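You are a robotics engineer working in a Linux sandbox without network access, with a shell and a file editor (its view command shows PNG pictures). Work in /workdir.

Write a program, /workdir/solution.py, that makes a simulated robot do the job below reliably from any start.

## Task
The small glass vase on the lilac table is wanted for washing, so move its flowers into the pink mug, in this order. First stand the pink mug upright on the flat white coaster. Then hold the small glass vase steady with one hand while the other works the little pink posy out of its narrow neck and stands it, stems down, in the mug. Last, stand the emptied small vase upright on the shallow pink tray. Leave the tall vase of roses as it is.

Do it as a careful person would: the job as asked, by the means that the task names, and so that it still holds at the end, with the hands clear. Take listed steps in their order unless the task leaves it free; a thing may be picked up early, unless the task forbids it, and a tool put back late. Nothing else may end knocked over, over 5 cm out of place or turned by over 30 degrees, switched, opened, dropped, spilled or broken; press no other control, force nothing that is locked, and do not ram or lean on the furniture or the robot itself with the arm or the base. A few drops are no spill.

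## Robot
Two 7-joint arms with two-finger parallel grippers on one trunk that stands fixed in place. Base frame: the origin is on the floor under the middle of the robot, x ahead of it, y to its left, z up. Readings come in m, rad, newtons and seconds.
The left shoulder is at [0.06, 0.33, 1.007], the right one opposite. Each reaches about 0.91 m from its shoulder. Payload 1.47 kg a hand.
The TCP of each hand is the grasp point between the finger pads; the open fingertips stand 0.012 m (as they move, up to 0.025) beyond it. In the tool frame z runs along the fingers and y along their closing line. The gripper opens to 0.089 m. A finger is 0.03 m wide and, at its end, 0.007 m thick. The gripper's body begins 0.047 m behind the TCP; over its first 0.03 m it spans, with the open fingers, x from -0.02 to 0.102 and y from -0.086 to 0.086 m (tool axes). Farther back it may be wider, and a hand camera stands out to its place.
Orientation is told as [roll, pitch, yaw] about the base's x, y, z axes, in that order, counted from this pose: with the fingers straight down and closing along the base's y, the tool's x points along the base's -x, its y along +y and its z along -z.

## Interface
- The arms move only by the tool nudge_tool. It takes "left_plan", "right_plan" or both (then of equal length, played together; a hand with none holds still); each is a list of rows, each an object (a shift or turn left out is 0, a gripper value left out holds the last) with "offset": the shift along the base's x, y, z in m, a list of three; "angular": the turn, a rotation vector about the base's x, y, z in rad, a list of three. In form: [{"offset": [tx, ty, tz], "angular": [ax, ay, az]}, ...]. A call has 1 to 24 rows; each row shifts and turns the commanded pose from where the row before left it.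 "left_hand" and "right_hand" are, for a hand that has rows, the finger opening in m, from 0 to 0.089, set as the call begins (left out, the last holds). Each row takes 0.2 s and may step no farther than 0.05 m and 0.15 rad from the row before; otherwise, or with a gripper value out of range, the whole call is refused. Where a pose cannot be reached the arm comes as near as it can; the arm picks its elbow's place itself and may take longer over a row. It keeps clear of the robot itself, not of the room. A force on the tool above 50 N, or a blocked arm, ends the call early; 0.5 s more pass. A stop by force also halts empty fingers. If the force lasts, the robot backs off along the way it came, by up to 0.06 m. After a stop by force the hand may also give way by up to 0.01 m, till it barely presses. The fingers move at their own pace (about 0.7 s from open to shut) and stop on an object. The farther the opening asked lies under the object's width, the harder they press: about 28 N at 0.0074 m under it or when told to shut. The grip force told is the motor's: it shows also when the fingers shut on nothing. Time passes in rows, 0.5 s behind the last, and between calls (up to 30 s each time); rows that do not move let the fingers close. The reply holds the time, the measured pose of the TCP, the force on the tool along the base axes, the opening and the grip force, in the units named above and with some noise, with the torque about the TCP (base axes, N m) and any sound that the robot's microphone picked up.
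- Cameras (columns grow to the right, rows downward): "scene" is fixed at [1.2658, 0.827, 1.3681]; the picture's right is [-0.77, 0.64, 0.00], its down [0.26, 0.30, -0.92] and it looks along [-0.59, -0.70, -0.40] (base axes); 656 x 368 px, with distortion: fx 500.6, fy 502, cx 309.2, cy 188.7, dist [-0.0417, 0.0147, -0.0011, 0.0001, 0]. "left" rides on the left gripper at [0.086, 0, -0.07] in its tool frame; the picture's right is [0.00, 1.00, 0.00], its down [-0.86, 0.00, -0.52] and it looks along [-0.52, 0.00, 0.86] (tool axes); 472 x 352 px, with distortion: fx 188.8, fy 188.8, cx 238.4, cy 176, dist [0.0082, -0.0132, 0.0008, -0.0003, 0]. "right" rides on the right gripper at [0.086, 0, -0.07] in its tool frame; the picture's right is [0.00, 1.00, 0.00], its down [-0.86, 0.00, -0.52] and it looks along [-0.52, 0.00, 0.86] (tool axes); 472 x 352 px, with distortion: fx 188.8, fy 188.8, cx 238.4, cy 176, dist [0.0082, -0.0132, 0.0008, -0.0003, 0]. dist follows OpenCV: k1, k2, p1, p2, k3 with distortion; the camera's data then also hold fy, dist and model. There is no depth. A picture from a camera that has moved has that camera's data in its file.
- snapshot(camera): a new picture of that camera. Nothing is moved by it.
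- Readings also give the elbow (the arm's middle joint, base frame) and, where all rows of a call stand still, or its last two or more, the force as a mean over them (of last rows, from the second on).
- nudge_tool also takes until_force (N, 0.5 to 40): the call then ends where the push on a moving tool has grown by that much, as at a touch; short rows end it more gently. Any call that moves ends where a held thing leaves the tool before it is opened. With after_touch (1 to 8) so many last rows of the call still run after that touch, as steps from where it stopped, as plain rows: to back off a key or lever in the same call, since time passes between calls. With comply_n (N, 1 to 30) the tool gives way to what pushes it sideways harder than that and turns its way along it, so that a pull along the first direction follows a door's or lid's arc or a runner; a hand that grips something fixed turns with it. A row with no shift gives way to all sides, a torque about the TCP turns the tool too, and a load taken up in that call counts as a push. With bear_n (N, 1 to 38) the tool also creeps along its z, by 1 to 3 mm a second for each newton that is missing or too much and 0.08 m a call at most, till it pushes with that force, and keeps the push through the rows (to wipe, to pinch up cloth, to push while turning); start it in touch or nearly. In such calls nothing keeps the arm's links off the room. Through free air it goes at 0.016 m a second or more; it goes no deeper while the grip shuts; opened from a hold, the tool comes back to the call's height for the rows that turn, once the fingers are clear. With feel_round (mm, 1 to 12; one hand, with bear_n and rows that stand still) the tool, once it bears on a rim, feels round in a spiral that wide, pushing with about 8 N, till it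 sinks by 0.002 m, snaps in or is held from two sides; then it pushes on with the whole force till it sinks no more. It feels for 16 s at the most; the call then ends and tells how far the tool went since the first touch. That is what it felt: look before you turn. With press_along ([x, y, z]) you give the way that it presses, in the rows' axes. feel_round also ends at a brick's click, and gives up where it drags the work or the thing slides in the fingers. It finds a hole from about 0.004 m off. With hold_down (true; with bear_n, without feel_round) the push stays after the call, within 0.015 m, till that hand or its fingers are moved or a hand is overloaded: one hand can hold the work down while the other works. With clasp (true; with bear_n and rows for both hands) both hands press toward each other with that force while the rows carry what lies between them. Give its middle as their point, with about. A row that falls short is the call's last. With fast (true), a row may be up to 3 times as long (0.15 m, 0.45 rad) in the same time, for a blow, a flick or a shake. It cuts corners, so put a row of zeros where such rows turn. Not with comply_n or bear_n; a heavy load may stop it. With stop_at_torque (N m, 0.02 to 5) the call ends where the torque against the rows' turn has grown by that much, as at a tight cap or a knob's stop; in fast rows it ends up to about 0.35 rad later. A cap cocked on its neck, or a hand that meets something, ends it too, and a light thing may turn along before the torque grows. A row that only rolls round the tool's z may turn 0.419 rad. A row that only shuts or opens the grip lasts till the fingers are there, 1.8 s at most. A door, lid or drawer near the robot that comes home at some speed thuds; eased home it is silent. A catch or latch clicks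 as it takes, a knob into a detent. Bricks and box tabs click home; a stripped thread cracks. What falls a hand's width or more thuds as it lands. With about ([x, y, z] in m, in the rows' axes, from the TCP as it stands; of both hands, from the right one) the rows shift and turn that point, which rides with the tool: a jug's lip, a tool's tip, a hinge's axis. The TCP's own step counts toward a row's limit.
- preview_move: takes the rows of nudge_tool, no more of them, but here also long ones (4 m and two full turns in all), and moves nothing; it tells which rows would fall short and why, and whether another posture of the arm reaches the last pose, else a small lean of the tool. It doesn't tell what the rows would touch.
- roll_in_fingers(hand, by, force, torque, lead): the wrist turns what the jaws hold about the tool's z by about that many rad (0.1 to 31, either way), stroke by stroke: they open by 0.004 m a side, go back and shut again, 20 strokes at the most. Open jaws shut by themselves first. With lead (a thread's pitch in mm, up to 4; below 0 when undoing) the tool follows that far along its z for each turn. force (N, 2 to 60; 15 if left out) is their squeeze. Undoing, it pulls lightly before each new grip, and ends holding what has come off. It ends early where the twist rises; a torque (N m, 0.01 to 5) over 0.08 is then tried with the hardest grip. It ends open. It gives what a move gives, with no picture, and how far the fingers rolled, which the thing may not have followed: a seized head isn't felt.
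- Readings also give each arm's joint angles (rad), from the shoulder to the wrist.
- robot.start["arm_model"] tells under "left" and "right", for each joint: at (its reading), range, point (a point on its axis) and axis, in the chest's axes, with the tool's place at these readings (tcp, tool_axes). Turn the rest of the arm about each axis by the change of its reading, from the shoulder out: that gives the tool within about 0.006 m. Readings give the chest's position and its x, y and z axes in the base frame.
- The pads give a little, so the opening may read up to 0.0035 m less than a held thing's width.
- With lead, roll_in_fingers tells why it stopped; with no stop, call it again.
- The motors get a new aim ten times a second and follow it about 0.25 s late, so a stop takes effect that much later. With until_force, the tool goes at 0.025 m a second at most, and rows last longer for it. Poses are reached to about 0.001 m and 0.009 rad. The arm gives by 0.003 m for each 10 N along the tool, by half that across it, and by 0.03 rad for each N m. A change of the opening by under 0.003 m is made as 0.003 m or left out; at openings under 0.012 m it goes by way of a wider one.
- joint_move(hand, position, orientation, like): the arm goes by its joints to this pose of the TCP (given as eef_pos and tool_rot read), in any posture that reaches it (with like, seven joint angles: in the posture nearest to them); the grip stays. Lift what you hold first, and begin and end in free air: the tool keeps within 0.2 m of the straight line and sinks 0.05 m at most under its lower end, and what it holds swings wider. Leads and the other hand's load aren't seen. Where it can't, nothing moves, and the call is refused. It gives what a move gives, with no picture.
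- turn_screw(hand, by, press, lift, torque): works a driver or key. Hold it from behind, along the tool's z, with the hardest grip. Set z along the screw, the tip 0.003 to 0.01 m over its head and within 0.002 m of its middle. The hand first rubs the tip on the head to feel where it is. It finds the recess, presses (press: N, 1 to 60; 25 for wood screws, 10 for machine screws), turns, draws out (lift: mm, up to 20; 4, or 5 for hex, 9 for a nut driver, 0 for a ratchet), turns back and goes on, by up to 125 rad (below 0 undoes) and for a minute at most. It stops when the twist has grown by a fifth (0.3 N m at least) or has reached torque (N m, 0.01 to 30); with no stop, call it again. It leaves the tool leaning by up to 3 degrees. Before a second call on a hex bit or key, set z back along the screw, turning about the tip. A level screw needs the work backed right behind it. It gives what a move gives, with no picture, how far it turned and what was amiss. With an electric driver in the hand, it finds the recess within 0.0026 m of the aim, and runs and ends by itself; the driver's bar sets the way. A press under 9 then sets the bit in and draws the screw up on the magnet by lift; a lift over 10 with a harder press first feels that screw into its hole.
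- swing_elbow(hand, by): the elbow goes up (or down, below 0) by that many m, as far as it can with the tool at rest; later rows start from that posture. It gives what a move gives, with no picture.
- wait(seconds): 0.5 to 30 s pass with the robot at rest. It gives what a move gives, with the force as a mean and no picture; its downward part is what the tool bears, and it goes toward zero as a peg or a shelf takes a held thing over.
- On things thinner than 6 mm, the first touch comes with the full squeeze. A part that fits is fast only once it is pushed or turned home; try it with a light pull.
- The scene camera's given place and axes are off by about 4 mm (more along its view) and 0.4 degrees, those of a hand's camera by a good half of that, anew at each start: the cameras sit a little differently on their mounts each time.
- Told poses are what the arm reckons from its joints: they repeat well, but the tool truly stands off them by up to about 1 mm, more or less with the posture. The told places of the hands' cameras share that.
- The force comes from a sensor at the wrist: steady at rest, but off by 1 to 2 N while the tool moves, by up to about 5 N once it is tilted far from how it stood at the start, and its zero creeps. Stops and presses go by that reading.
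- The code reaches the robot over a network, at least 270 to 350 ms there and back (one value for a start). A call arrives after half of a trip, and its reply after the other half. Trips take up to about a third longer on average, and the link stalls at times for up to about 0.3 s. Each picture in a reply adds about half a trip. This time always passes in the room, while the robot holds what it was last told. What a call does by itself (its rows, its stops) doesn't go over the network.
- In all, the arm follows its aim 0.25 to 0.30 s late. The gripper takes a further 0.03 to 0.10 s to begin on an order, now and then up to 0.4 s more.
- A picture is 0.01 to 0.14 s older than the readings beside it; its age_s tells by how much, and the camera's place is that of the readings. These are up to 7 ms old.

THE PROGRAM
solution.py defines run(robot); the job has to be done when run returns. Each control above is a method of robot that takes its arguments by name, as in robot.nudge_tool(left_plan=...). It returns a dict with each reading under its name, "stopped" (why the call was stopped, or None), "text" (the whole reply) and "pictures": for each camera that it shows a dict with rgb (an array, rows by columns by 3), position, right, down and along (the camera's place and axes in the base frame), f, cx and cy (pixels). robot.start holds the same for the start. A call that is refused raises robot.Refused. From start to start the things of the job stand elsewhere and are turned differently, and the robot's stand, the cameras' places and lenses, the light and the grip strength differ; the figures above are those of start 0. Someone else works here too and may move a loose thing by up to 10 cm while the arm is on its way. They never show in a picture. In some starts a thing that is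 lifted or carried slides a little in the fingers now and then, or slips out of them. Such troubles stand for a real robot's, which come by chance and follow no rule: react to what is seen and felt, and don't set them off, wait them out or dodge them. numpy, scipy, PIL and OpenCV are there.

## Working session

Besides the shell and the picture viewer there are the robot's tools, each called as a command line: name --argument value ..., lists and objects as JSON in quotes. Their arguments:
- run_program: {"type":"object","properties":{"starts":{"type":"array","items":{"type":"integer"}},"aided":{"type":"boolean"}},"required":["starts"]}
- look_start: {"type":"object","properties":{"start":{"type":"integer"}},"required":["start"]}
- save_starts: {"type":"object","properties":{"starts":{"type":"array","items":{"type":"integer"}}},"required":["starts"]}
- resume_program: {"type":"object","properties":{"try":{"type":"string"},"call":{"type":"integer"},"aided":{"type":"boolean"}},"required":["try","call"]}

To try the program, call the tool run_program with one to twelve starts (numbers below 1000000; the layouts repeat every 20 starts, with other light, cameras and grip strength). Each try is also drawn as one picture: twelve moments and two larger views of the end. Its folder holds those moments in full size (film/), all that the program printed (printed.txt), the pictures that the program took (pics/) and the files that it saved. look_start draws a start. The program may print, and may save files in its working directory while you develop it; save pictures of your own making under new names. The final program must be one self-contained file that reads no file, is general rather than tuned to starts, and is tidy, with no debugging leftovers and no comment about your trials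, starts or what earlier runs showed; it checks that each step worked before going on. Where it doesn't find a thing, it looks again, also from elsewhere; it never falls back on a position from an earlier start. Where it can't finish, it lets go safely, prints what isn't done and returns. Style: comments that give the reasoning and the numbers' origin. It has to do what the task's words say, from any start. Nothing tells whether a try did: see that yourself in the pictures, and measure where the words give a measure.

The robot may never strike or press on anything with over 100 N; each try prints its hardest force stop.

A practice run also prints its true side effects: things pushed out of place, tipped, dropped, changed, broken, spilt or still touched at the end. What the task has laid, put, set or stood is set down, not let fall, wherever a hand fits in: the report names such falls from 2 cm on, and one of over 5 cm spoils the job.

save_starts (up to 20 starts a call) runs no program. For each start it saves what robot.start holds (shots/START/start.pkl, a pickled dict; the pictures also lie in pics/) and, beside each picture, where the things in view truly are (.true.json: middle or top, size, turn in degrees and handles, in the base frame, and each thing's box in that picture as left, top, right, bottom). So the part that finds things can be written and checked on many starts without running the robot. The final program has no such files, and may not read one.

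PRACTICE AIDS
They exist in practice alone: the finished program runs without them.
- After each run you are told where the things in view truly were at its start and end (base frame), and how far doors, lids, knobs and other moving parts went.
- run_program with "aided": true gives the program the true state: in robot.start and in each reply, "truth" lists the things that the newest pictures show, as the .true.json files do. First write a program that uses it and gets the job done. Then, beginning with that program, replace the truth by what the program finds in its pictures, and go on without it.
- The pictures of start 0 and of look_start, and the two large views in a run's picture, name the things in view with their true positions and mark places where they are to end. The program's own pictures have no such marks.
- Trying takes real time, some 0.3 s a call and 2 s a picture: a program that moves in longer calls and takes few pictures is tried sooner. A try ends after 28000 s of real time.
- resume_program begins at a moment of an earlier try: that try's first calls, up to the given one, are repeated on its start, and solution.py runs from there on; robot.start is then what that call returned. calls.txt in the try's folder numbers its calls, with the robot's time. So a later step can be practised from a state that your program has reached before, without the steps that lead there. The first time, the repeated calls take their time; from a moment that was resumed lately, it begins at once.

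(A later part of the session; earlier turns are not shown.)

```bash
cd /workdir/dev; cat src/b_geom.py src/c_plan.py
```

```text
# ---------------------------------------------------------------------------------------------
# Geometry: the arms as balls, the things as rounded upright prisms
# ---------------------------------------------------------------------------------------------

def unit(v):
    return v / np.maximum(np.linalg.norm(v, axis=-1, keepdims=True), 1e-9)


def dot(a, b):
    return np.sum(a * b, axis=-1, keepdims=True)


def wrap(angle):
    return (angle + np.pi) % (2 * np.pi) - np.pi


def stack(*parts):
    return np.stack(np.broadcast_arrays(*parts), axis=-1).astype(float)


def apart(a, b):
    """Level distance between places."""
    return np.hypot(a[..., 0] - b[..., 0], a[..., 1] - b[..., 1])


def axes(pose):
    """The tool's x (camera side), y (closing line) and z (fingers) as rows."""
    cy, sy = np.cos(pose[..., 3]), np.sin(pose[..., 3])
    cp, sp = np.cos(pose[..., 4]), np.sin(pose[..., 4])
    return np.stack([stack(cy * sp, sy * sp, cp), stack(sy, -cy, 0), stack(cy * cp, sy * cp, -sp)], -2)


def shifted(pose, ahead=0.0, up=0.0, right=0.0):
    """The pose moved level along its yaw, straight up, and along its closing line."""
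    c, s = np.cos(pose[..., 3]), np.sin(pose[..., 3])
    return pose + stack(ahead * c + right * s, ahead * s - right * c, up, 0, 0)


def aloft(pose):
    """The pose raised clear of the flowers.  A level hand hangs lower under its TCP than a steep one."""
    height = FLY - 0.04 * np.minimum(1, pose[..., 4] / deg(45))
    return shifted(pose, up=np.maximum(0, height - pose[..., 2]))


def run_up(name, grip):
    """The two poses by which a hand comes to its grip, and leaves it again."""
    if THING[name] == "mug":     # along the fingers
        return [shifted(grip, ahead=-d * np.cos(grip[..., 4]), up=d * np.sin(grip[..., 4])) for d in (RUN_UP, 0.04)]
    if name == "vase":           # with the box under the gripper above the tray's rim, then straight down
        return [shifted(grip, ahead=-RUN_UP + 0.005, up=0.025), shifted(grip, up=0.018)]
    return [shifted(grip, ahead=-RUN_UP - 0.01, up=-0.003), shifted(grip, up=-0.003)]    # low, under the heads


def grip_pose(name, place, yaw, pitch):
    height, short = GRIP[name]
    return shifted(stack(place[..., 0], place[..., 1], place[..., 2] + height, yaw, pitch), ahead=-short)


def bearing(side, place):
    """The direction from an arm's shoulder to a place."""
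    return np.arctan2(place[..., 1] - SHOULDER[side][1], place[..., 0] - SHOULDER[side][0])


def between(waypoints, n):
    """n poses along each straight leg; the leg's steps become the first axis."""
    return np.concatenate([np.linspace(a, b, n) for a, b in zip(waypoints, waypoints[1:])])


def hand_balls(opening):
    """[x, y, z, radius] in the tool's frame, traced from pictures of the gripper."""
    tip = 0.012 + 0.0125 * (1 - (opening / OPEN) ** 3)       # the fingers swing forward as they shut
    half = [(x, opening / 2 + 0.006, tip - back, 0.007)       # finger
            for x in (-0.009, 0.009) for back in (0.006, 0.02, 0.035)]
    half += [(0, opening / 2 + 0.022, tip - 0.056, 0.014),    # finger's pivot
             (0, 0.056 + 0.2 * opening, -0.062, 0.013),       # knuckle
             (0, 0.034, -0.068, 0.022), (0, 0.012, -0.07, 0.024),                  # palm
             (0, 0.022, -0.1, 0.033), (0, 0.012, -0.135, 0.039),                   # body
             (-0.051, 0.014, -0.084, 0.004), (-0.051, 0.014, -0.111, 0.004)]       # box underneath
    middle = [(0.092, 0, -0.079, 0.018), (0.06, 0, -0.103, 0.01), (-0.038, 0, -0.097, 0.017),
              (0, 0, -0.18, 0.041), (0, 0, -0.215, 0.041), (0, 0, -0.25, 0.043)]   # camera, wrist
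    return np.array(half + [(x, -y, z, r) for x, y, z, r in half] + middle)


def spare_reach(side, pose):
    """How much farther the wrist could go from the shoulder, at best."""
    fingers = axes(pose)[..., 2, :]
    flange = pose[..., :3] - WRIST_BEHIND * fingers - SHOULDER[side]
    along = dot(flange, fingers)
    across = np.linalg.norm(flange - along * fingers, axis=-1)
    return UPPER_ARM + FOREARM - np.hypot(along[..., 0], across - WRIST_ASIDE)


def elbow_and_wrist(side, pose):
    """Where an elbow-up arm has them.  The wrist stands off the tool's axis on the side that the
    forearm comes from, so the two are found by iteration."""
    shoulder, fingers = SHOULDER[side], axes(pose)[..., 2, :]
    flange = pose[..., :3] - WRIST_BEHIND * fingers
    wrist = flange
    for _ in range(5):
        span = np.clip(np.linalg.norm(wrist - shoulder, axis=-1, keepdims=True), 0.1, UPPER_ARM + FOREARM)
        line = unit(wrist - shoulder)
        out = (UPPER_ARM ** 2 - FOREARM ** 2 + span ** 2) / (2 * span)
        rise = np.sqrt(np.maximum(UPPER_ARM ** 2 - out ** 2, 0))
        elbow = shoulder + out * line + rise * unit([0, 0, 1] - line[..., 2:] * line)
        forearm = unit(wrist - elbow) - [0, 0, 0.2]          # its roll axis dips by 12 degrees more
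        wrist = (wrist + flange - WRIST_ASIDE * unit(forearm - dot(forearm, fingers) * fingers)) / 2
    return elbow, wrist


def with_radius(points, radius):
    return np.concatenate([points, np.broadcast_to(np.reshape(radius, (-1, 1)), points.shape[:-1] + (1,))], -1)


def arm_balls(side, pose, opening):
    """[x, y, z, radius] of the hand, the wrist and the forearm, in the base frame."""
    hand = hand_balls(opening)
    elbow, wrist = elbow_and_wrist(side, pose)
    forearm = np.stack([wrist + t * (elbow - wrist) for t in np.linspace(0, 1, 6)], -2)
    return np.concatenate([with_radius(pose[..., None, :3] + hand[:, :3] @ axes(pose), hand[:, 3]),
                           with_radius(forearm, 0.058)], -2)


def rings(*levels):
    """Small balls that outline a round thing; each level is (radius, height)."""
    turns = np.linspace(0, 2 * np.pi, 12, endpoint=False)
    return np.concatenate([stack((r - 0.004) * np.cos(turns), (r - 0.004) * np.sin(turns), z, 0.004)
                           for r, z in levels])


def outline(name, with_posy=False):
    """Balls of a thing that is carried, in its own frame (origin at its foot, handle along x)."""
    if name == "mug":
        handle = [(0.058, 0, 0.08, 0.007), (0.07, 0, 0.055, 0.007), (0.058, 0, 0.03, 0.007)]
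        return np.concatenate([rings(*[(MUG_RADIUS, z) for z in (0.004, 0.035, 0.065, 0.091)]), handle])
    heads = [(HEADS_RADIUS + POSY_LEAN, 0.085), (HEADS_RADIUS + POSY_LEAN, 0.12)] if with_posy else []
    return rings((VASE_RADIUS, 0.004), (VASE_RADIUS, 0.035), (VASE_RADIUS, 0.064), *heads)


def posy_holder(things):
    """The name of what the flowers stand in, or None."""
    name = min(("vase", "mug"), key=lambda name: apart(things["heads"], things[name]))
    standing = things["heads"][2] > TABLE + MUG_HEIGHT
    return name if standing and apart(things["heads"], things[name]) < HEADS_RADIUS else None


def placed(balls, place):
    """Balls given in a thing's own frame, brought to the base frame."""
    c, s = np.cos(place[..., 3:4]), np.sin(place[..., 3:4])
    x, y, z, r = balls.T
    return stack(place[..., 0:1] + c * x - s * y, place[..., 1:2] + s * x + c * y, place[..., 2:3] + z, r)


def carried(name, pose, turn=0.0):
    """The place of a thing in the hand; turn is its direction relative to the hand's yaw."""
    height, short = GRIP[name]
    centre = shifted(pose, ahead=short, up=-height)
    return stack(centre[..., 0], centre[..., 1], centre[..., 2], pose[..., 3] + turn)


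def solids(things, without=()):
    """Each thing as prisms (x, y, turn, half length, half width, rounding, bottom, top)."""
    found = {}
    for name, (x, y, z, turn) in things.items():
        if name == "mug":
            middle, half = (HANDLE_REACH + MUG_RADIUS) / 2, (HANDLE_REACH - MUG_RADIUS) / 2
            found["mug"] = (x, y, 0, 0, 0, MUG_RADIUS, z, z + MUG_HEIGHT)
            found["handle"] = (x + middle * np.cos(turn), y + middle * np.sin(turn), turn,
                               half - 0.007, 0, 0.007, z + 0.02, z + MUG_HEIGHT - 0.008)
        elif name == "coaster":
            found[name] = (x, y, turn, COASTER_HALF, COASTER_HALF, 0, z, z + COASTER_HEIGHT)
        elif name == "tray":
            found[name] = (x, y, turn, *TRAY_HALF, 0, z, z + TRAY_HEIGHT)
        elif name == "vase":
            found[name] = (x, y, 0, 0, 0, VASE_RADIUS, z, z + VASE_HEIGHT)
        elif name == "heads":
            found[name] = (x, y, 0, 0, 0, HEADS_RADIUS, z - HEADS_HALF_HEIGHT, z + HEADS_HALF_HEIGHT)
    return {name: prism for name, prism in found.items() if name not in without}


def gap(balls, prisms, other_balls=None):
    """The least distance from a set of balls to the things and to another set of balls.

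    The grips' heights already keep the hands off the table, and the coaster is little more than
    table.  A millimetre is safe there, so these gaps count five-fold."""
    x, y, z, r = np.moveaxis(balls, -1, 0)
    least = 5 * (z - r - TABLE + 0.001) + 0.005
    for name, (px, py, turn, half_x, half_y, rounding, bottom, top) in prisms.items():
        c, s = np.cos(turn), np.sin(turn)
        out_x = np.abs(c * (x - px) + s * (y - py)) - half_x
        out_y = np.abs(c * (y - py) - s * (x - px)) - half_y
        level = np.maximum(np.hypot(np.maximum(out_x, 0), np.maximum(out_y, 0)) - rounding, 0)
        upward = np.maximum(np.maximum(bottom - z, z - top), 0) * (2 if name == "tray" else 1)
        if name == "coaster":
            least = np.minimum(least, np.hypot(level, 5 * np.maximum(z - r - top, 0)))
        else:
            least = np.minimum(least, np.hypot(level, upward) - r)
    if other_balls is not None:
        distance = cdist(balls[..., :3].reshape(-1, 3), other_balls[:, :3]) - other_balls[:, 3]
        least = np.minimum(least, distance.min(1).reshape(r.shape) - r)
    return least.min(-1)


# ---------------------------------------------------------------------------------------------
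# Planning
# ---------------------------------------------------------------------------------------------

TIGHT = 0.008    # the least gap accepted: about twice the cameras' error
ROOMY = 0.025    # a wider gap than this is no better
BLOCKED = -1.0
HANDLE_ASIDE = deg(54)   # up to this far off the fingers' direction the mug's handle misses them by 2 cm


def surroundings(things, name):
    """The solids of all that does not belong to the mug, or to the vase."""
    own = [name] + ["handle"] * (name == "mug") + ["heads"] * ("heads" in things and posy_holder(things) == name)
    return solids(things, without=own)


def room_at(side, name, grips, opening, prisms, other_balls=None):
    """The gap around a hand that comes down from above and runs up to these grips."""
    before, near = run_up(name, grips)
    poses = np.concatenate([np.linspace(aloft(before), before, 4)[:-1], np.linspace(before, near, 4), [grips]])
    room = gap(arm_balls(side, poses, opening), prisms, other_balls).min(0)
    return np.where(spare_reach(side, poses).min(0) > 0.001, np.minimum(room, ROOMY), BLOCKED)


def awkwardness(side, grips):
    """A cost for the wrist.  A level hand in line with its arm is at the limit of two wrist joints,
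    so a yaw some 30 degrees inward of the arm is best; a stretched arm has no play left."""
    inward = INWARD[side] * (grips[..., 3] - bearing(side, grips))
    return (0.3 * np.abs(inward - deg(30)) + 0.3 * (inward < deg(12))
            + np.maximum(0, 1 - spare_reach(side, grips) / 0.03))


def cost_of(side, grips, room):
    return np.where(room >= TIGHT, awkwardness(side, grips) + 2 * (1 - room / ROOMY), np.inf)


def swept_by(side, way, turn):
    """The balls that the arm and the mug pass through on this way, up to the flowers' height."""
    poses = between(whole_route("mug", way)[1:-1], 5)
    balls = np.concatenate([arm_balls(side, poses, OPEN), load_of("mug", turn)(poses)], -2).reshape(-1, 4)
    return balls[balls[:, 2] - balls[:, 3] < FLY - 0.06]


def whole_route(name, way):
    """A way from grip to release, with the hand's coming and going."""
    before, after = run_up(name, way[0])[0], run_up(name, way[-1])[0]
    return [aloft(before), before, *way, after, aloft(after)]


def backing_off(pose):
    """The right hand's way up from the mug."""
    before, near = run_up("mug", pose)
    return [near, before, aloft(before)]


def steadying_balls(pose):
    """The balls of the right arm while it holds the mug at this pose, and as it backs off."""
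    return arm_balls("right", np.array([pose, *backing_off(pose)]), OPEN).reshape(-1, 4)


def cheapest_first(cost, most):
    """The indices of the possible choices in an array of costs."""
    order = np.argsort(cost, axis=None)[:most]
    return [np.unravel_index(i, cost.shape) for i in order if np.isfinite(cost.flat[i])]


def level_yaws(side, place):
    """Yaws for a nearly level hand: inward of the arm, since the wrist cannot swing through that line."""
    return bearing(side, place)[..., None] + INWARD[side] * deg(np.arange(4, 75, 5))


def carry_path(side, start, end, opening, load, prisms, other_balls):
    """Waypoints from start to end that keep the arm and its load clear: straight if that is roomy,
    else by the best single corner.  load gives the load's balls at the hand's poses."""
    def room(poses):
        balls = np.concatenate([arm_balls(side, poses, opening), load(poses)], -2)
        gaps = np.where(spare_reach(side, poses) > 0.001, gap(balls, prisms, other_balls), BLOCKED)
        return np.minimum(gaps.min(0), ROOMY)

    straight, ends = room(between([start, end], 10)), room(np.array([start, end]))
    if ends < TIGHT / 2:
        return None
    if straight >= max(TIGHT / 2, min(0.015, ends) - 0.001):
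        return [start, end]
    x, y, yaw = np.meshgrid(np.arange(0.5, 0.9, 0.055), np.arange(-0.27, 0.33, 0.055),
                            np.linspace(start[3], end[3], 3))
    corners = stack(x, y, max(start[2], end[2]), yaw, start[4]).reshape(-1, 5)
    corners = corners[room(corners[None]) >= TIGHT / 2]
    if len(corners):
        rooms = room(between(np.broadcast_arrays(start, corners, end), 10))
        length = apart(corners, start) + apart(corners, end)
        best = np.argmin(np.where(rooms >= TIGHT / 2, length - 10 * rooms, np.inf))
        if rooms[best] >= max(TIGHT / 2, straight + 0.002):
            return [start, corners[best], end]
    return [start, end] if straight >= TIGHT / 2 else None


def load_of(name, turn=0.0, with_posy=False):
    """With the posy in it, the vase is reckoned to have slid down to 3 mm over the table."""
    sag = with_posy * (LIFT["with posy"] - 0.003)
    return lambda poses: placed(outline(name, with_posy), carried(name, shifted(poses, up=-sag), turn))


def low_carry(side, grip, release, name, load, lift, prisms, other_balls):
    """The whole way from a grip, or from above it if the thing is in the air, to the release; or None."""
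    height = TABLE + GRIP[name][0] + lift
    path = carry_path(side, shifted(grip, up=height - grip[2]), shifted(release, up=height - release[2]),
                      WIDTH[name], load, prisms, other_balls)
    return path and [grip, *path, release]


def handle_off_line(place, handle):
    """How far a mug's handle is from pointing away from the right hand when that comes level."""
    return np.abs(wrap(handle - bearing("right", place) - deg(20)))


def mug_moves(side, things, goal, other_balls, grip=None):
    """Ways to stand the mug at goal, the best first; from the given grip, if it is held already.

    The pitch stays the same all the way, which keeps the mug upright.  The handle has to lie
    ahead of the fingers, and to end pointing away from the right arm, so that those fingers can
    later pass down beside the mug."""
    mug = things["mug"]
    around = surroundings(things, "mug")
    if grip is None:
        pitch = deg(np.arange(30, 76, 5))[:, None]
        grips = grip_pose("mug", mug, bearing(side, mug) + INWARD[side] * deg(np.arange(-100, 141, 10)), pitch)
        aside = np.abs(wrap(mug[3] - grips[..., 3]))
        take = (cost_of(side, grips, room_at(side, "mug", grips, OPEN, around, other_balls))
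                + np.where(aside < HANDLE_ASIDE, 0.5 * aside, np.inf) + np.abs(pitch - deg(55)))
    else:
        pitch, grips, take = grip[4].reshape(1, 1), grip.reshape(1, 1, 5), np.zeros((1, 1))
    turn = wrap(mug[3] - grips[..., 3])
    releases = grip_pose("mug", goal, bearing(side, goal) + INWARD[side] * deg(np.arange(-70, 81, 10)), pitch)
    put = cost_of(side, releases, room_at(side, "mug", releases, OPEN, around, other_balls))
    handle = releases[:, None, :, 3] + turn[:, :, None]
    off_line = handle_off_line(goal, handle)
    standing = placed(outline("mug"), stack(goal[0], goal[1], goal[2] + 0.005, handle))
    fits = gap(standing, solids(things, without=("mug", "handle", "coaster"))) >= TIGHT
    cost = take[:, :, None] + put[:, None, :] + np.where(fits & (off_line < HANDLE_ASIDE), 0.6 * off_line, np.inf)
    for p, i, j in cheapest_first(cost, 12):
        way = low_carry(side, grips[p, i], releases[p, j], "mug", load_of("mug", turn[p, i]), LIFT["mug"],
                        around, other_balls)
        if way:
            yield way


def vase_moves(side, things, goal, other_balls, grip=None):
    """Ways to stand the vase at goal, the best first; from the given grip, if it is held already."""
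    with_posy = posy_holder(things) == "vase"
    around = surroundings(things, "vase")
    if grip is None:
        # A steeper hand gets its box over the tray; at 20 degrees its palm is just under the heads.
        pitch = np.array([[HOLD_PITCH], [deg(14)]])
        grips = grip_pose("vase", things["vase"], level_yaws(side, things["vase"]), pitch)
        take = cost_of(side, grips, room_at(side, "vase", grips, OPEN, around, other_balls)) + 4 * pitch
    else:
        pitch, grips, take = grip[4].reshape(1, 1), grip.reshape(1, 1, 5), np.zeros((1, 1))
    releases = grip_pose("vase", goal, level_yaws(side, goal), pitch)
    put = cost_of(side, releases, room_at(side, "vase", releases, OPEN, around, other_balls))
    for p, i, j in cheapest_first(take[:, :, None] + put[:, None, :], 4):
        way = low_carry(side, grips[p, i], releases[p, j], "vase", load_of("vase", with_posy=with_posy),
                        LIFT["with posy" if with_posy else "vase"], around, other_balls)
        if way:
            yield way


def wall_moves(side, things, goal, other_balls, grip=None):
    """Ways to shift the mug straight to goal while the posy stands in it, the best first."""
    mug, around = things["mug"], surroundings(things, "mug")
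    grips = grip_pose("wall", mug, level_yaws(side, mug), 0.0) if grip is None else grip[None]
    releases = grip_pose("wall", goal, grips[:, 3], 0.0)
    aside = np.abs(wrap(mug[3] - grips[:, 3]))
    room = np.minimum(*(room_at(side, "wall", poses, OPEN, around, other_balls) for poses in (grips, releases)))
    for (i,) in cheapest_first(cost_of(side, grips, room) + np.where(aside < 1.3 * HANDLE_ASIDE, aside, np.inf), 4):
        height = TABLE + GRIP["wall"][0] + LIFT["with posy"]
        yield [grips[i], shifted(grips[i], up=height - grips[i, 2]),
               shifted(releases[i], up=height - releases[i, 2]), releases[i]]


def two_hand_costs(things, spots, right_balls=None):
    """For the vase at each spot: the left hand's grips on it, the right hand's grips on the stems,
    and the cost of every pair of them."""
    around = solids(things, without=("vase", "heads"))
    holds = grip_pose("vase", spots[:, None], level_yaws("left", spots), HOLD_PITCH)
    pinches = grip_pose("stems", spots[:, None], level_yaws("right", spots), 0.0)
    left = cost_of("left", holds, room_at("left", "vase", holds, OPEN, around, right_balls))
    right = cost_of("right", pinches, room_at("right", "stems", pinches, STEMS_OPENING, around))
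    angle = pinches[:, None, :, 3] - holds[:, :, None, 3]
    crowding = np.where(angle >= HANDS_APART, 2 * np.maximum(0, HANDS_APART + deg(10) - angle), np.inf)
    return holds, pinches, left[:, :, None] + right[:, None, :] + crowding


# In the right hand the stems lie this far ahead of the TCP and end this far below it.
STEMS_AHEAD, STEMS_BELOW = 0.008, 0.078
# The open fingers go down this far beside the mug, to get out from under the flower heads.
DUCK = 0.028


def posy_load(poses):
    centre = shifted(poses, ahead=STEMS_AHEAD)
    balls = rings((0.02, 0.004 - STEMS_BELOW), (0.015, -0.04), (HEADS_RADIUS, 0.015), (HEADS_RADIUS, 0.045))
    return placed(balls, centre[..., :4])


def posy_moves(things, start, left_balls):
    """Ways for the right hand from start to the pose where it lets the posy go, the best first."""
    mug = things["mug"]
    rim = mug[2] + MUG_HEIGHT
    yaws = bearing("right", mug) + deg(np.arange(4, 75, 5))
    releases = shifted(stack(mug[0], mug[1], rim + FINGER_HALF_WIDTH + 0.002, yaws, 0), ahead=-STEMS_AHEAD)
    room = room_at("right", "stems", shifted(releases, up=-DUCK), OPEN, solids(things, without=("mug", "heads")), left_balls)
    cost = cost_of("right", shifted(releases, up=-DUCK), room)
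    height = rim + STEMS_BELOW + 0.018
    raised = shifted(start, up=max(0, height - start[2]))
    for (i,) in cheapest_first(cost, 4):
        path = carry_path("right", raised, shifted(releases[i], up=height - releases[i, 2]), 0.03, posy_load,
                          solids(things, without=("heads",)), left_balls)
        if path:
            yield [start, *path, releases[i]]


def pulled_out(pinch):
    """The right hand's pose once the stems' ends are a finger's breadth over the vase's lip."""
    return shifted(pinch, ahead=-0.02, up=0.078, right=0.004)


def two_hand_plans(things, spot, right_balls):
    """Pairs of the left hand's hold and the right hand's pinch for the vase at spot, from which the
    posy can go on to the mug, the best first.  right_balls is where the right arm is until then."""
    holds, pinches, cost = two_hand_costs(things, spot[None], right_balls)
    for _, i, j in cheapest_first(cost, 4):
        hold, pinch = holds[0, i], pinches[0, j]
        way = next(posy_moves({**things, "vase": spot}, pulled_out(pinch), arm_balls("left", hold, WIDTH["vase"])), None)
        if way:
            yield hold, pinch, way


def free_spots(things, right_balls, later=None, at_mug=None, within=1.0):
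    """Spots for the vase, the best first: on the open table, out of the right arm's way, near to
    where it stands and, unless later is None, with room for both hands once the things stand so."""
    x, y = np.meshgrid(np.arange(0.56, 0.85, 0.025), np.arange(-0.2, 0.31, 0.025))
    spots = stack(x, y, TABLE, 0).reshape(-1, 4)
    standing = placed(outline("vase", with_posy=True), spots + [0, 0, 0.003, 0])
    room = gap(standing, solids(things, without=("vase", "heads")), right_balls)
    spots = spots[(room >= ROOMY * 0.9) & (apart(spots, things["coaster"]) > 0.11) & (apart(spots, things["vase"]) < within)]
    cost = 3 * apart(spots, things["vase"])
    if later and len(spots):
        cost += two_hand_costs(later, spots)[2].min((1, 2))
    for (i,) in cheapest_first(cost, 15):
        if not later or any(two_hand_plans(later, spots[i], at_mug)):
            yield spots[i]
```

```bash
cd /workdir/dev; cat src/d_arms.py src/e_eyes.py
```

```text
# ---------------------------------------------------------------------------------------------
# Moving the arms
# ---------------------------------------------------------------------------------------------

# The length of a row, which lasts 0.2 s.
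BRISK, STEADY, GENTLE, CAREFUL, CREEP = 0.045, 0.022, 0.014, 0.01, 0.002
FINGERS_DOWN = np.diag([-1.0, 1.0, -1.0])    # the tool's axes where its orientation reads zero


def subdivided(waypoints, step):
    """Evenly spaced poses along the legs.  A turn of 3 rad counts as a metre, and no row may turn
    by more than 0.15 rad."""
    poses = []
    for a, b in zip(waypoints, waypoints[1:]):
        length, turn = np.linalg.norm(b[:3] - a[:3]), np.linalg.norm(b[3:] - a[3:])
        rows = max(1, length / step, turn / min(0.13, 6 * step))
        poses += list(np.linspace(a, b, int(np.ceil(rows)) + 1)[1:])
    return poses


class Arms:
    """The robot's controls in terms of five-number poses, and its newest readings."""

    def __init__(self, robot):
        self.robot = robot
        self.readings = dict(robot.start)
        self.home_joints = {}

    def call(self, control, **arguments):
        try:
            reply = getattr(self.robot, control)(**arguments)
        except self.robot.Refused as refusal:
            raise Trouble(f"the robot refused a move ({refusal})") from None
        self.readings.update(reply)
        return reply

    def frame(self, side):
        """The TCP and the tool's axes (as rows)."""
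        rotation = Rotation.from_euler("xyz", self.readings[f"{side}_tool_rot"]).as_matrix()
        return np.array(self.readings[f"{side}_eef_pos"]), (rotation @ FINGERS_DOWN).T

    def pose(self, side):
        position, (x, y, z) = self.frame(side)
        yaw = HOME[side][3] + wrap(np.arctan2(y[0], -y[1]) - HOME[side][3])
        return np.array([*position, yaw, np.arctan2(-z[2], x[2])])

    def opening(self, side):
        return self.readings[f"{side}_opening"]

    def balls(self, side):
        return arm_balls(side, self.pose(side), self.opening(side))

    def rows(self, side, poses):
        frames = [self.frame(side)] + [(pose[:3], axes(pose)) for pose in poses]
        return [{"offset": (b - a).tolist(), "angular": Rotation.from_matrix(to.T @ fro).as_rotvec().tolist()}
                for (a, fro), (b, to) in zip(frames, frames[1:])]

    def can_follow(self, side, waypoints):
        """Ask the robot whether the arm can pass through these poses.  A preview takes 24 rows, so
        the spare ones go to the legs that turn most."""
        points = [self.pose(side), *waypoints]
        turns = np.linalg.norm(np.diff(points, axis=0)[:, 3:], axis=1) + 0.01
        counts = 1 + np.floor((24 - len(waypoints)) * turns / turns.sum()).astype(int)
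        poses = np.concatenate([np.linspace(a, b, n + 1)[1:] for a, b, n in zip(points, points[1:], counts)])
        reply = self.robot.preview_move(**{f"{side}_plan": self.rows(side, poses)})
        return not reply.get(f"{side} hand would fall short")

    def send(self, side, poses, opening=None, touch=None):
        """Play the poses, 24 to a call.  Gives the reason for an early stop, or None."""
        for first in range(0, len(poses), 24):
            arguments = {f"{side}_plan": self.rows(side, poses[first:first + 24])}
            if opening is not None:
                arguments[f"{side}_hand"] = float(opening)
            if touch:
                arguments["until_force"] = touch
            stopped = self.call("nudge_tool", **arguments)["stopped"]
            if stopped:
                return stopped
        return None

    def move(self, side, waypoints, step, opening=None):
        stopped = self.send(side, subdivided([self.pose(side), *waypoints], step), opening)
        self.check_arrival(side, waypoints[-1], stopped)

    def check_arrival(self, side, pose, stopped):
        miss = self.pose(side) - pose
        if np.linalg.norm(miss[:3]) > 0.006 or np.linalg.norm(miss[3:]) > deg(4):
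            raise Trouble(f"the {side} hand did not get where it was sent ({stopped or 'out of reach'})")

    def lower_until_touch(self, side, pose):
        """Creep toward the pose; tells whether something was felt.  4 N is twice the sensor's
        error on the move."""
        near = shifted(pose, up=min(0.01, self.pose(side)[2] - pose[2]))
        poses = subdivided([self.pose(side), near], 2 * CREEP) + subdivided([near, pose], CREEP)
        return bool(self.send(side, poses, touch=4.0))

    def straddle(self, side, pose):
        """Bring the open fingers along both sides of the mug, where they have 5 mm to spare.  If one
        lands on it, go back and try that much farther to either side."""
        start = self.pose(side)
        for aside in (0.0, 0.005, -0.005):
            way = [shifted(start, right=aside), shifted(pose, right=aside)]
            if not self.send(side, subdivided([self.pose(side), *way], CAREFUL), touch=5.0):
                return
            self.move(side, way[:1], CAREFUL)
        raise Trouble(f"the {side} hand's fingers do not pass the mug")

    def fingers(self, side, opening):
        """Set the fingers, and give the opening at which they came to rest."""
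        self.call("nudge_tool", **{f"{side}_plan": [{"offset": [0, 0, 0]}] * 2, f"{side}_hand": float(opening)})
        return self.opening(side)

    def fly(self, side, pose, opening=None):
        """Rise clear of the things and go to a pose up there."""
        if np.linalg.norm(self.pose(side) - pose) > 0.03:
            self.move(side, [aloft(self.pose(side)), pose], BRISK, opening)

    def go_home(self, side):
        """A move by the joints gives the arm the posture that the plans count on: at first, and
        whenever it has come home in another one."""
        joints = f"{side}_joint angles"
        if side in self.home_joints:
            self.fly(side, HOME[side])
            if np.abs(self.readings[joints] - self.home_joints[side]).max() < 0.3:
                return
        rotation = Rotation.from_matrix(axes(HOME[side]).T @ FINGERS_DOWN)
        self.call("joint_move", hand=side, position=HOME[side][:3].tolist(),
                  orientation=rotation.as_euler("xyz").tolist(), like=HOME_POSTURE)
        self.home_joints[side] = np.array(self.readings[joints])

# ---------------------------------------------------------------------------------------------
# Seeing: each thing's outline is fitted to the pictures of all three cameras at once
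# ---------------------------------------------------------------------------------------------

# What the arms can reach of the table, as its middle and its half sizes.
WORK_AREA, WORK_REACH = np.array([0.71, 0.02, TABLE, 0]), (0.29, 0.46)
NEAR = 0.016         # a thing is first sought this close to where it is expected
FAR = 0.13
CLEAR = 0.3
STAY = {"heads": 0.06, "mug": 0.06, "vase": 0.06, "tray": 0.2, "coaster": 0.2}
NAMES = ("heads", "mug", "vase", "tray", "coaster")      # the taller ones first, since they hide the others
SUPPORT = {"mug": ("coaster", COASTER_HEIGHT), "vase": ("tray", TRAY_FLOOR)}
HEADS_FALLEN = 0.04
SYMMETRY = {"coaster": deg(90), "tray": deg(180)}


SPHERE = unit(np.array([corner for corner in product((-1, 0, 1), repeat=3) if any(corner)]))


def ramp(value, zero_at, one_at):
    return np.clip((value - zero_at) / (one_at - zero_at), 0, 1)


class View:
    """A picture as maps of colour, with its camera and with what stands in that camera's way."""

    def __init__(self, picture, arms, shift):
        self.picture, self.position = picture, np.array(picture["position"])
        self.axes = np.array([picture["right"], picture["down"], picture["along"]])
        self.centre = np.array([picture["cx"], picture["cy"]]) + shift
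        self.maps = self.colour_maps(picture["rgb"])
        self.arms_depth = self.depth_image(arms[:, None, :3] + (arms[:, None, 3:] + 0.005) * SPHERE)
        if np.linalg.norm(arms[:, :3] - self.position, axis=1).min() < 0.1:
            self.arms_depth[-40:] = 0        # a hand's camera has the palm in its lowest rows
        self.depth = self.arms_depth

    def colour_maps(self, rgb):
        """Colours are logarithms, relative to the runner's white stripes.  As (magenta, warmth, light):
        pink stripes and tray (0.18, 0.2, -0.2), lilac table (0.2, -0.1, -0.3), mug (0.35, 0.3, -0.6),
        its lining (0, 0.15, -0.6), flower heads (0.45, 0.6, -1.2), coaster (0, -0.07, 0.1)."""
        colour = np.log(cv2.GaussianBlur(rgb.astype(np.float32), (0, 0), 0.6) + 4)
        u, v, depth = self.project(grid(WORK_AREA, (0.3, 0.3), 0.005)[:, :3])
        table = sample(colour, u, v)[(depth > 0) & (sample(np.ones_like(colour[..., 0]), u, v) == 1)]
        plain = table[np.abs(table @ [0.5, -1, 0.5]) < 0.06]
        if len(plain) > 50:
            colour -= np.median(plain[plain[:, 1] >= np.median(plain[:, 1])], axis=0)
        red, green, blue = cv2.split(colour)
        magenta, warmth, light = (red + blue) / 2 - green, red - blue, (red + green + blue) / 3
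        petals = ramp(red - green - 0.4 * light, 0.85, 1.05) * ramp(magenta, 0.15, 0.25)
        glaze = ramp(red - green + magenta, 0.46, 0.6) * (1 - petals)
        table = ramp(light, -1.3, -1.0) * ramp(warmth, 0.45, 0.33) * ramp(red - green + magenta, 0.62, 0.5)
        return {"table": table, "glaze": glaze, "petals": petals,
                "plain": table * ramp(magenta, 0.13, 0.06),
                "pink": ramp(magenta, 0.05, 0.11) * ramp(warmth, -0.02, 0.1) * (1 - petals),
                "handle": ramp(red - green, 0.15, 0.4) * (1 - petals),
                # These count by their difference across an edge; a difference of 1 is a clear one.
                "magenta": magenta / 0.12, "green": -magenta / 0.12, "blue": blue / 0.15,
                "dim": (0.25 * green - 1.25 * red) / 0.15}     # blind to the runner's stripes

    def project(self, points):
        p = self.picture
        x, y, depth = np.moveaxis(((points - self.position) @ self.axes.T).astype(np.float32), -1, 0)
        x, y = (np.clip(c / np.maximum(depth, 0.001), -2, 2) for c in (x, y))
        k1, k2, p1, p2, k3 = map(float, p["dist"])
        r2 = np.minimum(x * x + y * y, 2.6)      # the lens model holds no farther than the corners
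        k = 1 + r2 * (k1 + r2 * (k2 + r2 * k3))
        return (p["f"] * (x * k + 2 * p1 * x * y + p2 * (r2 + 2 * x * x)) + self.centre[0],
                p["fy"] * (y * k + p1 * (r2 + 2 * y * y) + 2 * p2 * x * y) + self.centre[1], depth)

    def depth_image(self, bodies):
        """How far away the nearest of these convex bodies is in each pixel; each is given by points."""
        image = np.full(self.picture["rgb"].shape[:2], np.inf, np.float32)
        u, v, depth = self.project(bodies)
        corners = np.stack([u, v], -1).round().astype(np.int32)
        for i in np.argsort(-depth.mean(-1)):
            if depth[i].min() > 0:
                cv2.fillConvexPoly(image, cv2.convexHull(corners[i]), float(depth[i].min()))
        return image

    def hide(self, things, sought):
        """Let the arms and all things but the sought one block the view."""
        self.depth = np.minimum(self.arms_depth, self.depth_image(bodies_of(things, sought)))

    def pixels(self, points):
        """Where the points fall, and whether they are in sight."""
        u, v, depth = self.project(points)
        return u, v, (depth > 0.02) & (depth < sample(self.depth, u, v, cv2.INTER_NEAREST))


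def sample(image, u, v, how=cv2.INTER_LINEAR):
    rows = (-1, u.shape[-1])
    values = cv2.remap(image, u.astype(np.float32).reshape(rows), v.astype(np.float32).reshape(rows), how)
    return values.reshape(u.shape + image.shape[2:])


def grid(middle, reach, step, turns=(0.0,)):
    """Places around a middle."""
    x, y = (step * np.arange(-round(r / step), round(r / step) + 1) for r in np.broadcast_to(reach, 2))
    x, y, turn = np.meshgrid(x, y, turns)
    return (middle + stack(x, y, 0, turn)).reshape(-1, 4)


def arc(radius, height, first, last, count, rise=0.0):
    """Points of an outline, each followed by its outward direction; x points at the camera."""
    turns = deg(np.linspace(first, last, count))
    c, s = np.cos(turns), np.sin(turns)
    return np.concatenate([stack(radius * c, radius * s, height), unit(stack(c, s, rise))], -1)


def flanks(radius, heights):
    return np.concatenate([arc(radius, height, -90, 90, 2) for height in heights])


def rectangle(half_x, half_y, height):
    along, sign = np.meshgrid(np.linspace(-0.8, 0.8, 6), (-1, 1))
    return np.concatenate([stack(sign * half_x, along * half_y, height, sign, 0, 0),
                           stack(along * half_x, sign * half_y, height, 0, sign, 0)]).reshape(-1, 6)


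def filling(half_x, half_y, height):
    """Points within a rectangle, in a spiral that no stripes can line up with."""
    n = np.arange(40)
    x, y = np.cos(2.4 * n), np.sin(2.4 * n)
    scale = np.sqrt((n + 0.5) / len(n)) / np.maximum(np.abs(x), np.abs(y))
    return stack(x * scale * (half_x - 0.006), y * scale * (half_y - 0.006), height, 0, 0, 0)


# Each part of an outline: its points, the colour just inside, the map that falls across it, and the
# sines of the camera's elevation at which it is useless and at which it is good.
FROM_ABOVE, FROM_ASIDE, ALWAYS = (0.15, 0.4), (0.93, 0.85), (-2, -1)
GLASS = [(np.concatenate([flanks(VASE_RADIUS, (0.012, 0.02, 0.028, 0.036, 0.044, 0.052)),
                          arc(0.024, 0.002, -60, 60, 5, -1)]), None, "dim", ALWAYS)]
OUTLINES = {
    "heads": [(arc(0.046, 0, 0, 337.5, 16), "petals", "petals", ALWAYS)],
    "mug": [(arc(0.0372, MUG_HEIGHT, 0, 340, 18), "plain", "green", FROM_ABOVE),
            (np.concatenate([flanks(MUG_RADIUS, (0.012, 0.026, 0.04, 0.054, 0.068)),
                             arc(0.037, 0.003, -60, 60, 6, -1)]), "glaze", "magenta", FROM_ASIDE)],
    "tray": [(rectangle(*TRAY_HALF, TRAY_HEIGHT * 0.6), "pink", "pink", ALWAYS),
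             (filling(*TRAY_HALF, TRAY_HEIGHT * 0.6), "pink", None, ALWAYS)],
    "coaster": [(rectangle(COASTER_HALF, COASTER_HALF, COASTER_HEIGHT), "plain", "blue", FROM_ABOVE),
                (filling(COASTER_HALF, COASTER_HALF, COASTER_HEIGHT), "plain", None, FROM_ABOVE)],
    "vase": GLASS + [(arc(0.024, VASE_HEIGHT, 120, 240, 5, 1), None, "dim", ALWAYS)],
    "vase with stems": GLASS + [(flanks(0.005, (0.02, 0.028, 0.047, 0.055)), None, "dim", ALWAYS)],
}


def rate(model, views, places, margin, nearness=0):
    """The evidence for a thing at each place, and how many views' worth of its outline is in sight.

    Colours are read at the margin's distance inside and outside of the outline.  A point scores
    1 for a clear edge, -0.5 for a wrong colour, and 0 if it is hidden."""
    evidence, in_sight = np.zeros((2, len(places)))
    total = sum(len(points) for points, _, contrast, _ in OUTLINES[model] if contrast)
    for view in views:
        ray = view.position - places[:, :3] - [0, 0, OUTLINES[model][0][0][0, 2]]
        distance = np.linalg.norm(ray, axis=1)
        facing = places if model in SYMMETRY else stack(*places[:, :3].T, np.arctan2(ray[:, 1], ray[:, 0]))
        width = max(margin, 1.3 * np.median(distance) / view.picture["f"])      # at least a pixel
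        for points, colour, contrast, elevations in OUTLINES[model]:
            inside, outside = (with_radius(points[:, :3] + side * width * points[:, 3:], 0) for side in (-1, 1))
            u, v, seen = view.pixels(placed(inside, facing)[..., :3])
            edge = 0
            if contrast:
                u_out, v_out, seen_out = view.pixels(placed(outside, facing)[..., :3])
                edge = np.clip(sample(view.maps[contrast], u, v) - sample(view.maps[contrast], u_out, v_out), -1, 1)
                seen &= seen_out
            score = edge - 0.25
            if colour:
                right = sample(view.maps[colour], u, v)
                wrong = np.maximum(sample(view.maps["table"], u, v) - right, 0)
                score = right * edge - (0.5 if contrast else 1.2) * wrong
            share = ramp(ray[:, 2] / distance, *elevations) / total
            evidence += share * (seen * score).sum(1) * (0.4 / distance.mean()) ** nearness
            in_sight += share * seen.sum(1) * bool(contrast)
    return evidence, in_sight


def search(model, views, middle, reach, stay=0.0):
    """The best place within reach of a middle, and its evidence.  The best spots of a coarse grid are
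    followed down to a millimetre, where near cameras count most.  Each centimetre away from the
    middle costs the evidence given as stay."""
    def rated(places, margin, nearness):
        margin = max(margin, 0.014 * (model == "heads"))         # the petals make a ragged outline
        turned = np.abs(places[:, 3] - middle[3]) * COASTER_HALF
        return rate(model, views, places, margin, nearness)[0] - stay * np.hypot(apart(places, middle), turned) / 0.01

    coarse = 0.005 if model.startswith("vase") or stay else 0.01
    turns = np.arange(0, SYMMETRY[model], deg(15)) if model in SYMMETRY and not stay else (0.0,)
    places = grid(middle, reach, coarse, turns)
    ratings = np.concatenate([rated(part, coarse, 0) for part in np.array_split(places, 1 + len(places) // 2000)])
    results = []
    for _ in range(1 if stay else 3):
        place = places[np.argmax(ratings)]
        ratings[apart(places, place) < 0.03] = -np.inf
        for step in (0.0035, 0.0012):
            around = grid(place, 2 * step, step, np.arange(-2, 3) * step / COASTER_HALF if model in SYMMETRY else (0.0,))
            fine = rated(around, 1.3 * step, 1.5)
            place = np.average(around, axis=0, weights=np.exp((fine - fine.max()) / 0.02))
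        results.append((place, rated(place[None], 0.005, 0)[0]))
    return max(results, key=lambda result: result[1])


def bodies_of(things, but=None):
    """Points around each of the things that can hide others, with 2 mm to spare."""
    shapes = {"mug": (MUG_RADIUS, 0, MUG_HEIGHT), "vase": (VASE_RADIUS, 0, VASE_HEIGHT),
              "heads": (HEADS_RADIUS - 0.005, -0.02, HEADS_HALF_HEIGHT)}
    return np.reshape([[things[name][:3] + arc(radius + 0.002, height, 0, 330, 12)[:, :3] for height in heights]
                       for name, (radius, *heights) in shapes.items() if name in things and name != but], (-1, 24, 3))


def handle_turn(views, mug, stay):
    """The turn at which the mug's handle shows best beside its body.  Any other than the given one
    costs up to stay."""
    bow, turns = deg(np.linspace(-60, 60, 7)), deg(np.arange(-180, 180, 4.0))
    handle = stack(MUG_RADIUS + 0.033 * np.cos(bow), 0, 0.052 + 0.033 * np.sin(bow), 0)
    points = placed(handle, mug + stack(0, 0, 0, turns))[..., :3]
    evidence = np.zeros(len(turns))
    for view in views:
        u, v, seen = view.pixels(points)
        body = view.depth_image(bodies_of({"mug": mug}))
        seen &= np.isinf(sample(body, u, v, cv2.INTER_NEAREST))
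        ray = view.position - mug[:3] - [0, 0, MUG_HEIGHT]
        # A level view cannot tell a handle that points at it from one that points away.
        evidence += ramp(unit(ray)[2], 0.2, 0.6) * 0.4 / np.linalg.norm(ray) * (seen * (sample(view.maps["handle"], u, v) - 0.55)).mean(1)
    evidence = np.convolve(np.pad(evidence, 1, "wrap"), [0.25, 0.5, 0.25], "valid")
    return wrap(mug[3] + turns[np.argmax(evidence - stay * np.minimum(1, np.abs(turns) / deg(45)))])


def model_of(name, things):
    """Flowers that stand at their usual height, and not over the mug, have the vase under them."""
    if name != "vase" or "heads" not in things or abs(things["heads"][2] - TABLE - HEADS_ABOVE_FOOT) > 0.03:
        return name
    return name if "mug" in things and apart(things["heads"], things["mug"]) < 0.06 else "vase with stems"


def at_height(place, height):
    return np.array([place[0], place[1], TABLE + height, place[3]])


def settled(name, things):
    """A thing's place once it rests on what is under it."""
    place = things[name]
    if name == "heads":
        return at_height(place, min(place[2] - TABLE, HEADS_ABOVE_FOOT))
    support, height = SUPPORT.get(name, (None, 0))
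    return at_height(place, height if support in things and apart(place, things[support]) < 0.04 else 0)


class Eyes:
    def __init__(self, arms):
        self.arms = arms
        self.shifts = {}

    def view(self, camera):
        picture = self.arms.call("snapshot", camera=camera)["pictures"][camera]
        return View(picture, np.concatenate([self.arms.balls(side) for side in HOME]), self.shifts.get(camera, 0))

    def look(self, expected, in_hand, stacked):
        """Where the things are.  One that is hidden is taken to be where it is expected; one that
        is in no picture although its place is in plain sight is left out.  stacked tells that the
        mug has been stood on the coaster."""
        views = [self.view(camera) for camera in ("scene", "left", "right")]
        things = {name: place if name in in_hand else settled(name, expected) for name, place in expected.items()}
        for name in (name for name in NAMES if name not in in_hand):
            for view in views:
                view.hide(things, name)
            if name == "coaster" and stacked and {"mug", "coaster"} <= set(expected) & set(things):
                things[name] = self.find_coaster_under_mug(views, expected, things["mug"])
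            else:
                things[name] = self.find(name, views, things)
            if things[name] is None:
                del things[name]
        if not self.shifts and len(things) == len(NAMES):
            self.shifts["scene"] = self.align(views[0], things)
        return {name: place if name in in_hand else settled(name, things) for name, place in things.items()}

    def find(self, name, views, things):
        """Seek the thing where it is expected, and farther around unless it shows well there."""
        model, expected = model_of(name, things), things.get(name)
        middle, reach = (WORK_AREA, WORK_REACH) if expected is None else (expected, FAR)
        if model == "vase with stems":       # the glass is faint, but it can only be under its flowers
            middle, reach = things["heads"], 0.04
        place, evidence, in_sight, stay = None, 0, 0, 0
        if expected is not None:
            (place, evidence), stay = search(model, views, expected, NEAR, STAY[name]), 0.25
            in_sight = rate(model, views, place[None], 0.005)[1][0]
            self.note[name] = [evidence, in_sight]
        if place is None or evidence < 0.35 * in_sight or apart(place, expected) > NEAR:
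            heights = (HEADS_ABOVE_FOOT, HEADS_FALLEN) if name == "heads" else (0,)
            elsewhere, other = max((search(model, views, at_height(middle, height), reach) for height in heights),
                                   key=lambda result: result[1])
            self.note[name] = self.note.get(name, []) + ['G', other]
            if other > max(evidence, 0) + CLEAR:
                place, evidence, stay = elsewhere, other, 0
        if place is None or evidence < -CLEAR:
            return None
        if name == "mug":
            place[3] = handle_turn(views, place, stay)
        return place

    def find_coaster_under_mug(self, views, expected, mug):
        """Only its corners show, and the white stripes mimic those.  So it goes where the mug creeps,
        unless the mug has jumped and the whole coaster is plain to see where it was."""
        self.note["coaster"] = [1]
        if apart(mug, expected["mug"]) > NEAR:
            place, evidence = search("coaster", views, expected["coaster"], NEAR, STAY["coaster"])
            self.note["coaster"] = [evidence, 'J']
            if evidence > 2 * CLEAR:
                return place
        return expected["coaster"] + [*(mug - expected["mug"])[:2], 0, 0]

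    def align(self, scene, things):
        """The far-off scene camera errs by up to 2 cm on the table.  This is the shift of its picture
        that makes it agree with the hands' cameras."""
        shifts, centre, evidence = grid(np.zeros(4), 8, 1)[:, :2], scene.centre, 0
        for name in ("mug", "vase", "coaster"):
            scene.hide(things, name)
            scene.centre = (centre + shifts).T[:, :, None]
            evidence += rate(model_of(name, things), [scene], np.tile(things[name], (len(shifts), 1)), 0.004)[0]
            scene.centre = centre
        return np.average(shifts, axis=0, weights=np.exp((evidence - evidence.max()) / 0.05))
```

```bash
cd /workdir/dev; cat src/y_log.py; cat build.py; cat key.sh; cat creep.py; cat ed.py
```

```text
# ---- dev logging ----
import pickle,sys,traceback,time,builtins
LOG=open('log.txt','w');TH={};LOOKS=[]
LIMIT=400
class Stop(Exception):pass
def note(*a):builtins.print(*a,file=LOG,flush=True)
def brief(t):
    return '[%s] y%d t%d'%(' '.join('%.0f'%(1000*v) for v in t['centre']),t['yaw'],t['tilt'])
SHORT={'mug':'mug','coaster':'coa','small glass vase':'vase','pink posy':'posy','nib drying tray':'tray'}
LASTP={}
def true_things(th):
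    T={}
    t=th['mug'];a=deg(t['yaw']);T['mug']=np.array([t['centre'][0]-.019*np.cos(a),t['centre'][1]-.019*np.sin(a),TABLE,a])
    for n,k in (('coaster','coaster'),('tray','nib drying tray'),('vase','small glass vase')):
        T[n]=np.array([*th[k]['centre'][:2],TABLE,deg(th[k]['yaw']) if n!='vase' else 0])
    if apart(T['mug'],T['coaster'])<0.03:T['mug'][2]+=COASTER_HEIGHT
    t=th['pink posy'];c=np.array(t['centre'])
    T['heads']=np.array([c[0],c[1],c[2]+0.04*np.cos(deg(t['tilt'])),0])
    if apart(T['heads'],T['vase'])<0.03 and t['tilt']>5:
        T['heads'][:2]+=unit(c[:2]-T['vase'][:2])*0.04*np.sin(deg(t['tilt']))
    return T
def absorb(rep):
    out=''
    for t in rep.get('truth') or []:
        TH[t['name']]=t
        if t['name'] in SHORT:
            b=brief(t)
            o=LASTP.get(t['name'])
            if o is None or np.abs(np.array(o['centre'])-t['centre']).max()>0.0025 or abs(o['tilt']-t['tilt'])>2 or abs(o['yaw']-t['yaw'])>4:
                out+=' %s%s'%(SHORT[t['name']],b);LASTP[t['name']]=t
    return out
_call=Arms.call;NC=[0];PICS={}
def call(self,control,**a):
    rep=_call(self,control,**a);NC[0]+=1
    ch=absorb(rep)
    if self.readings['clock']>LIMIT:raise Stop
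    if control in('snapshot','wait'):
        if control=='snapshot':PICS[a['camera']]=rep['pictures'][a['camera']]
        if ch:note('   snap',ch)
        return rep
    side=a.get('hand') or ('left' if 'left_plan' in a else 'right')
    p=self.pose(side);fr=[f.name for f in traceback.extract_stack()[:-1] if f.name not in('call','send','run','_run','<module>','move','fly','_run_code','_run_module_as_main')][-2:]
    if TH and any(f.name in('pull_posy_out','stand_posy_in_mug') for f in traceback.extract_stack()) and p[2]<0.97 and side=='right':
        a=deg(TH['pink posy']['yaw']);r=axes(p)@(np.array(TH['pink posy']['centre'])-0.006*np.array([np.cos(a),np.sin(a),0])-p[:3])*1000
        ch+=' REL(f%.0f s%.0f u%.0f) t%d'%(r[2],r[1],r[0],TH['pink posy']['tilt'])
    st=rep['stopped'] or '';st='touch' if 'as much as was asked' in st else st[:150]
    note('%d %.0fs %s %s (%.0f %.0f %.0f y%.0f p%.0f) o%.0f F%s%s%s'%(NC[0],rep['clock'],'/'.join(fr),side[0],*(1000*p[:3]),*np.degrees(p[3:]),1000*self.opening(side),
        np.round(rep[side+'_force']).astype(int).tolist(),' STOP:'+st if st else '',ch))
    return rep
Arms.call=call
_can=Arms.can_follow
def can(self,side,w):
    r=_can(self,side,w);NC[0]+=1
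    if not r:note('preview refuses',side,' '.join('(%.2f %.2f %.2f y%.0f p%.0f)'%(*p[:3],*np.degrees(p[3:])) for p in w[2:-2]))
    return r
Arms.can_follow=can
_look=Eyes.look
def look(self,expected,in_hand,stacked):
    self.note={};exp={k:v.copy() for k,v in expected.items()};sh=dict(self.shifts)
    got=_look(self,expected,in_hand,stacked)
    r={k:v for k,v in self.arms.readings.items() if k not in('pictures','text','truth','arm_model')}
    LOOKS.append(dict(pics=dict(PICS),readings=r,expected=exp,in_hand=set(in_hand),stacked=stacked,shifts=sh,got={k:v.copy() for k,v in got.items()},truth=dict(TH),where=[f.name for f in traceback.extract_stack()][-4:-2]))
    out=''
    for n in NAMES:
        if n not in got:out+=' %s MISSING'%n;continue
        if all(k in TH for k in SHORT):
            T=true_things(TH);e=1000*(got[n]-T[n])[:2];s=SYMMETRY.get(n,2*np.pi);a=np.degrees((got[n][3]-T[n][3]+s/2)%s-s/2)*(n not in('vase','heads'))
            out+=' %s%s %.0f,%.0f%s%s'%(n[0],'*'*(n in in_hand),*e,' %.0f°'%a if abs(a)>5 else '',' BAD' if np.hypot(*e)>(30 if n=='heads' else 14) or abs(a)>20 else '')
        else:out+=' %s%s(%.0f %.0f %.0f°)'%(n[0],'*'*(n in in_hand),*(1000*got[n][:2]),np.degrees(got[n][3]))
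    note('look',len(LOOKS)-1,out)
    return got
Eyes.look=look
_run=run
def run(robot):
    note('start',absorb(robot.start))
    global print
    def print(*a,**k):
        builtins.print(*a,**k);note('##',*a)
    C0=TH.get('coaster')
    try:_run(robot)
    except Stop:print('cut off')
    except Exception:traceback.print_exc(file=LOG);print('CRASH')
    finally:
        pickle.dump(LOOKS,open('looks.pkl','wb'))
        if C0:
            T=true_things(TH);note('END coaster drift %.0f mug-coa %.0f posy tilt %d posy-mug %.0f vase-tray %.0f vase tilt %d'%(1000*apart(T['coaster'],np.array(C0['centre'])),1000*apart(T['mug'],T['coaster']),TH['pink posy']['tilt'],1000*apart(T['heads'],T['mug']),1000*apart(T['vase'],T['tray']),TH['small glass vase']['tilt']))
import sys,re
base='a_head b_geom c_plan d_arms e_eyes f_job'
parts={'exp':base+' y_log x_exp','log':base+' y_log','final':base}[sys.argv[1]].split()
s=''.join(open(f'/workdir/dev/src/{n}.py').read() for n in parts)
if sys.argv[1]=='final':s=re.sub(r'(?m)^ *self\.note\[.*\n','',s)
open('/workdir/solution.py','w').write(s)
#!/bin/bash
# key lines of the logs of a run number
for d in $(ls -d /workdir/runs/$1*|sort -V); do echo "== $(basename $d)"; grep -E "${2:-^##|^END|refuses}" $d/log.txt | sed -E 's/ (coa|mug)\[[^]]*\] y-?[0-9]+ t[01]\b//g' | cut -c1-${3:-200}; done
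import sys,re,glob,numpy as np
def series(fn):
    t=0;mug=coa=None;out=[]
    for l in open(fn):
        m=re.match(r'\d+ (\d+)s (\S+)',l)
        if m:t=int(m[1]);fnn=m[2]
        a=re.search(r' mug\[(\S+) (\S+) (\S+)\] y(\S+) t(\d+)',l);b=re.search(r' coa\[(\S+) (\S+) (\S+)\] y(\S+) t(\d+)',l)
        if a:mug=np.array(a.groups(),float);r=np.radians(mug[3]);mug[:2]-=19*np.array([np.cos(r),np.sin(r)])
        if b:coa=np.array(b.groups(),float)
        if m and mug is not None and coa is not None and np.hypot(*(mug-coa)[:2])<30 and mug[2]<815:out.append((t,mug.copy(),coa.copy(),fnn))
    return out
if __name__=='__main__':
  for p in sys.argv[1:]:
    for fn in sorted(glob.glob(f'/workdir/runs/{p}*/log.txt')):
        s=series(fn)
        if not s:continue
        t0,m0,c0,_=s[0];r=np.radians(m0[3]);R=np.array([[np.cos(r),np.sin(r)],[-np.sin(r),np.cos(r)]])
        line='%s at(%.0f %.0f) h%.0f rel%.0f off%s:'%(fn.split('/')[-2].replace('_start','_'),*c0[:2],m0[3],(c0[3]-m0[3])%90,(R@(m0-c0)[:2]).round().astype(int))
        for dt in(10,20,35,50,80,120):
            q=[x for x in s if x[0]-t0>=dt]
            if q:t,m,c,_=q[0];line+=' %ds c%s%+.0f° o%s'%(t-t0,(c-c0)[:2].round().astype(int),c[3]-c0[3],(R@(m-c)[:2]).round().astype(int))
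        print(re.sub(r'\[ +','[',re.sub(r' +',' ',line)))
def sub(fn,*pairs):
    s=open(fn).read()
    for a,b in pairs:
        assert s.count(a)==1,(fn,a,s.count(a));s=s.replace(a,b)
    open(fn,'w').write(s)
def between(fn,a,b,new):
    s=open(fn).read();i=s.index(a);j=s.index(b,i);open(fn,'w').write(s[:i]+new+s[j:])
```

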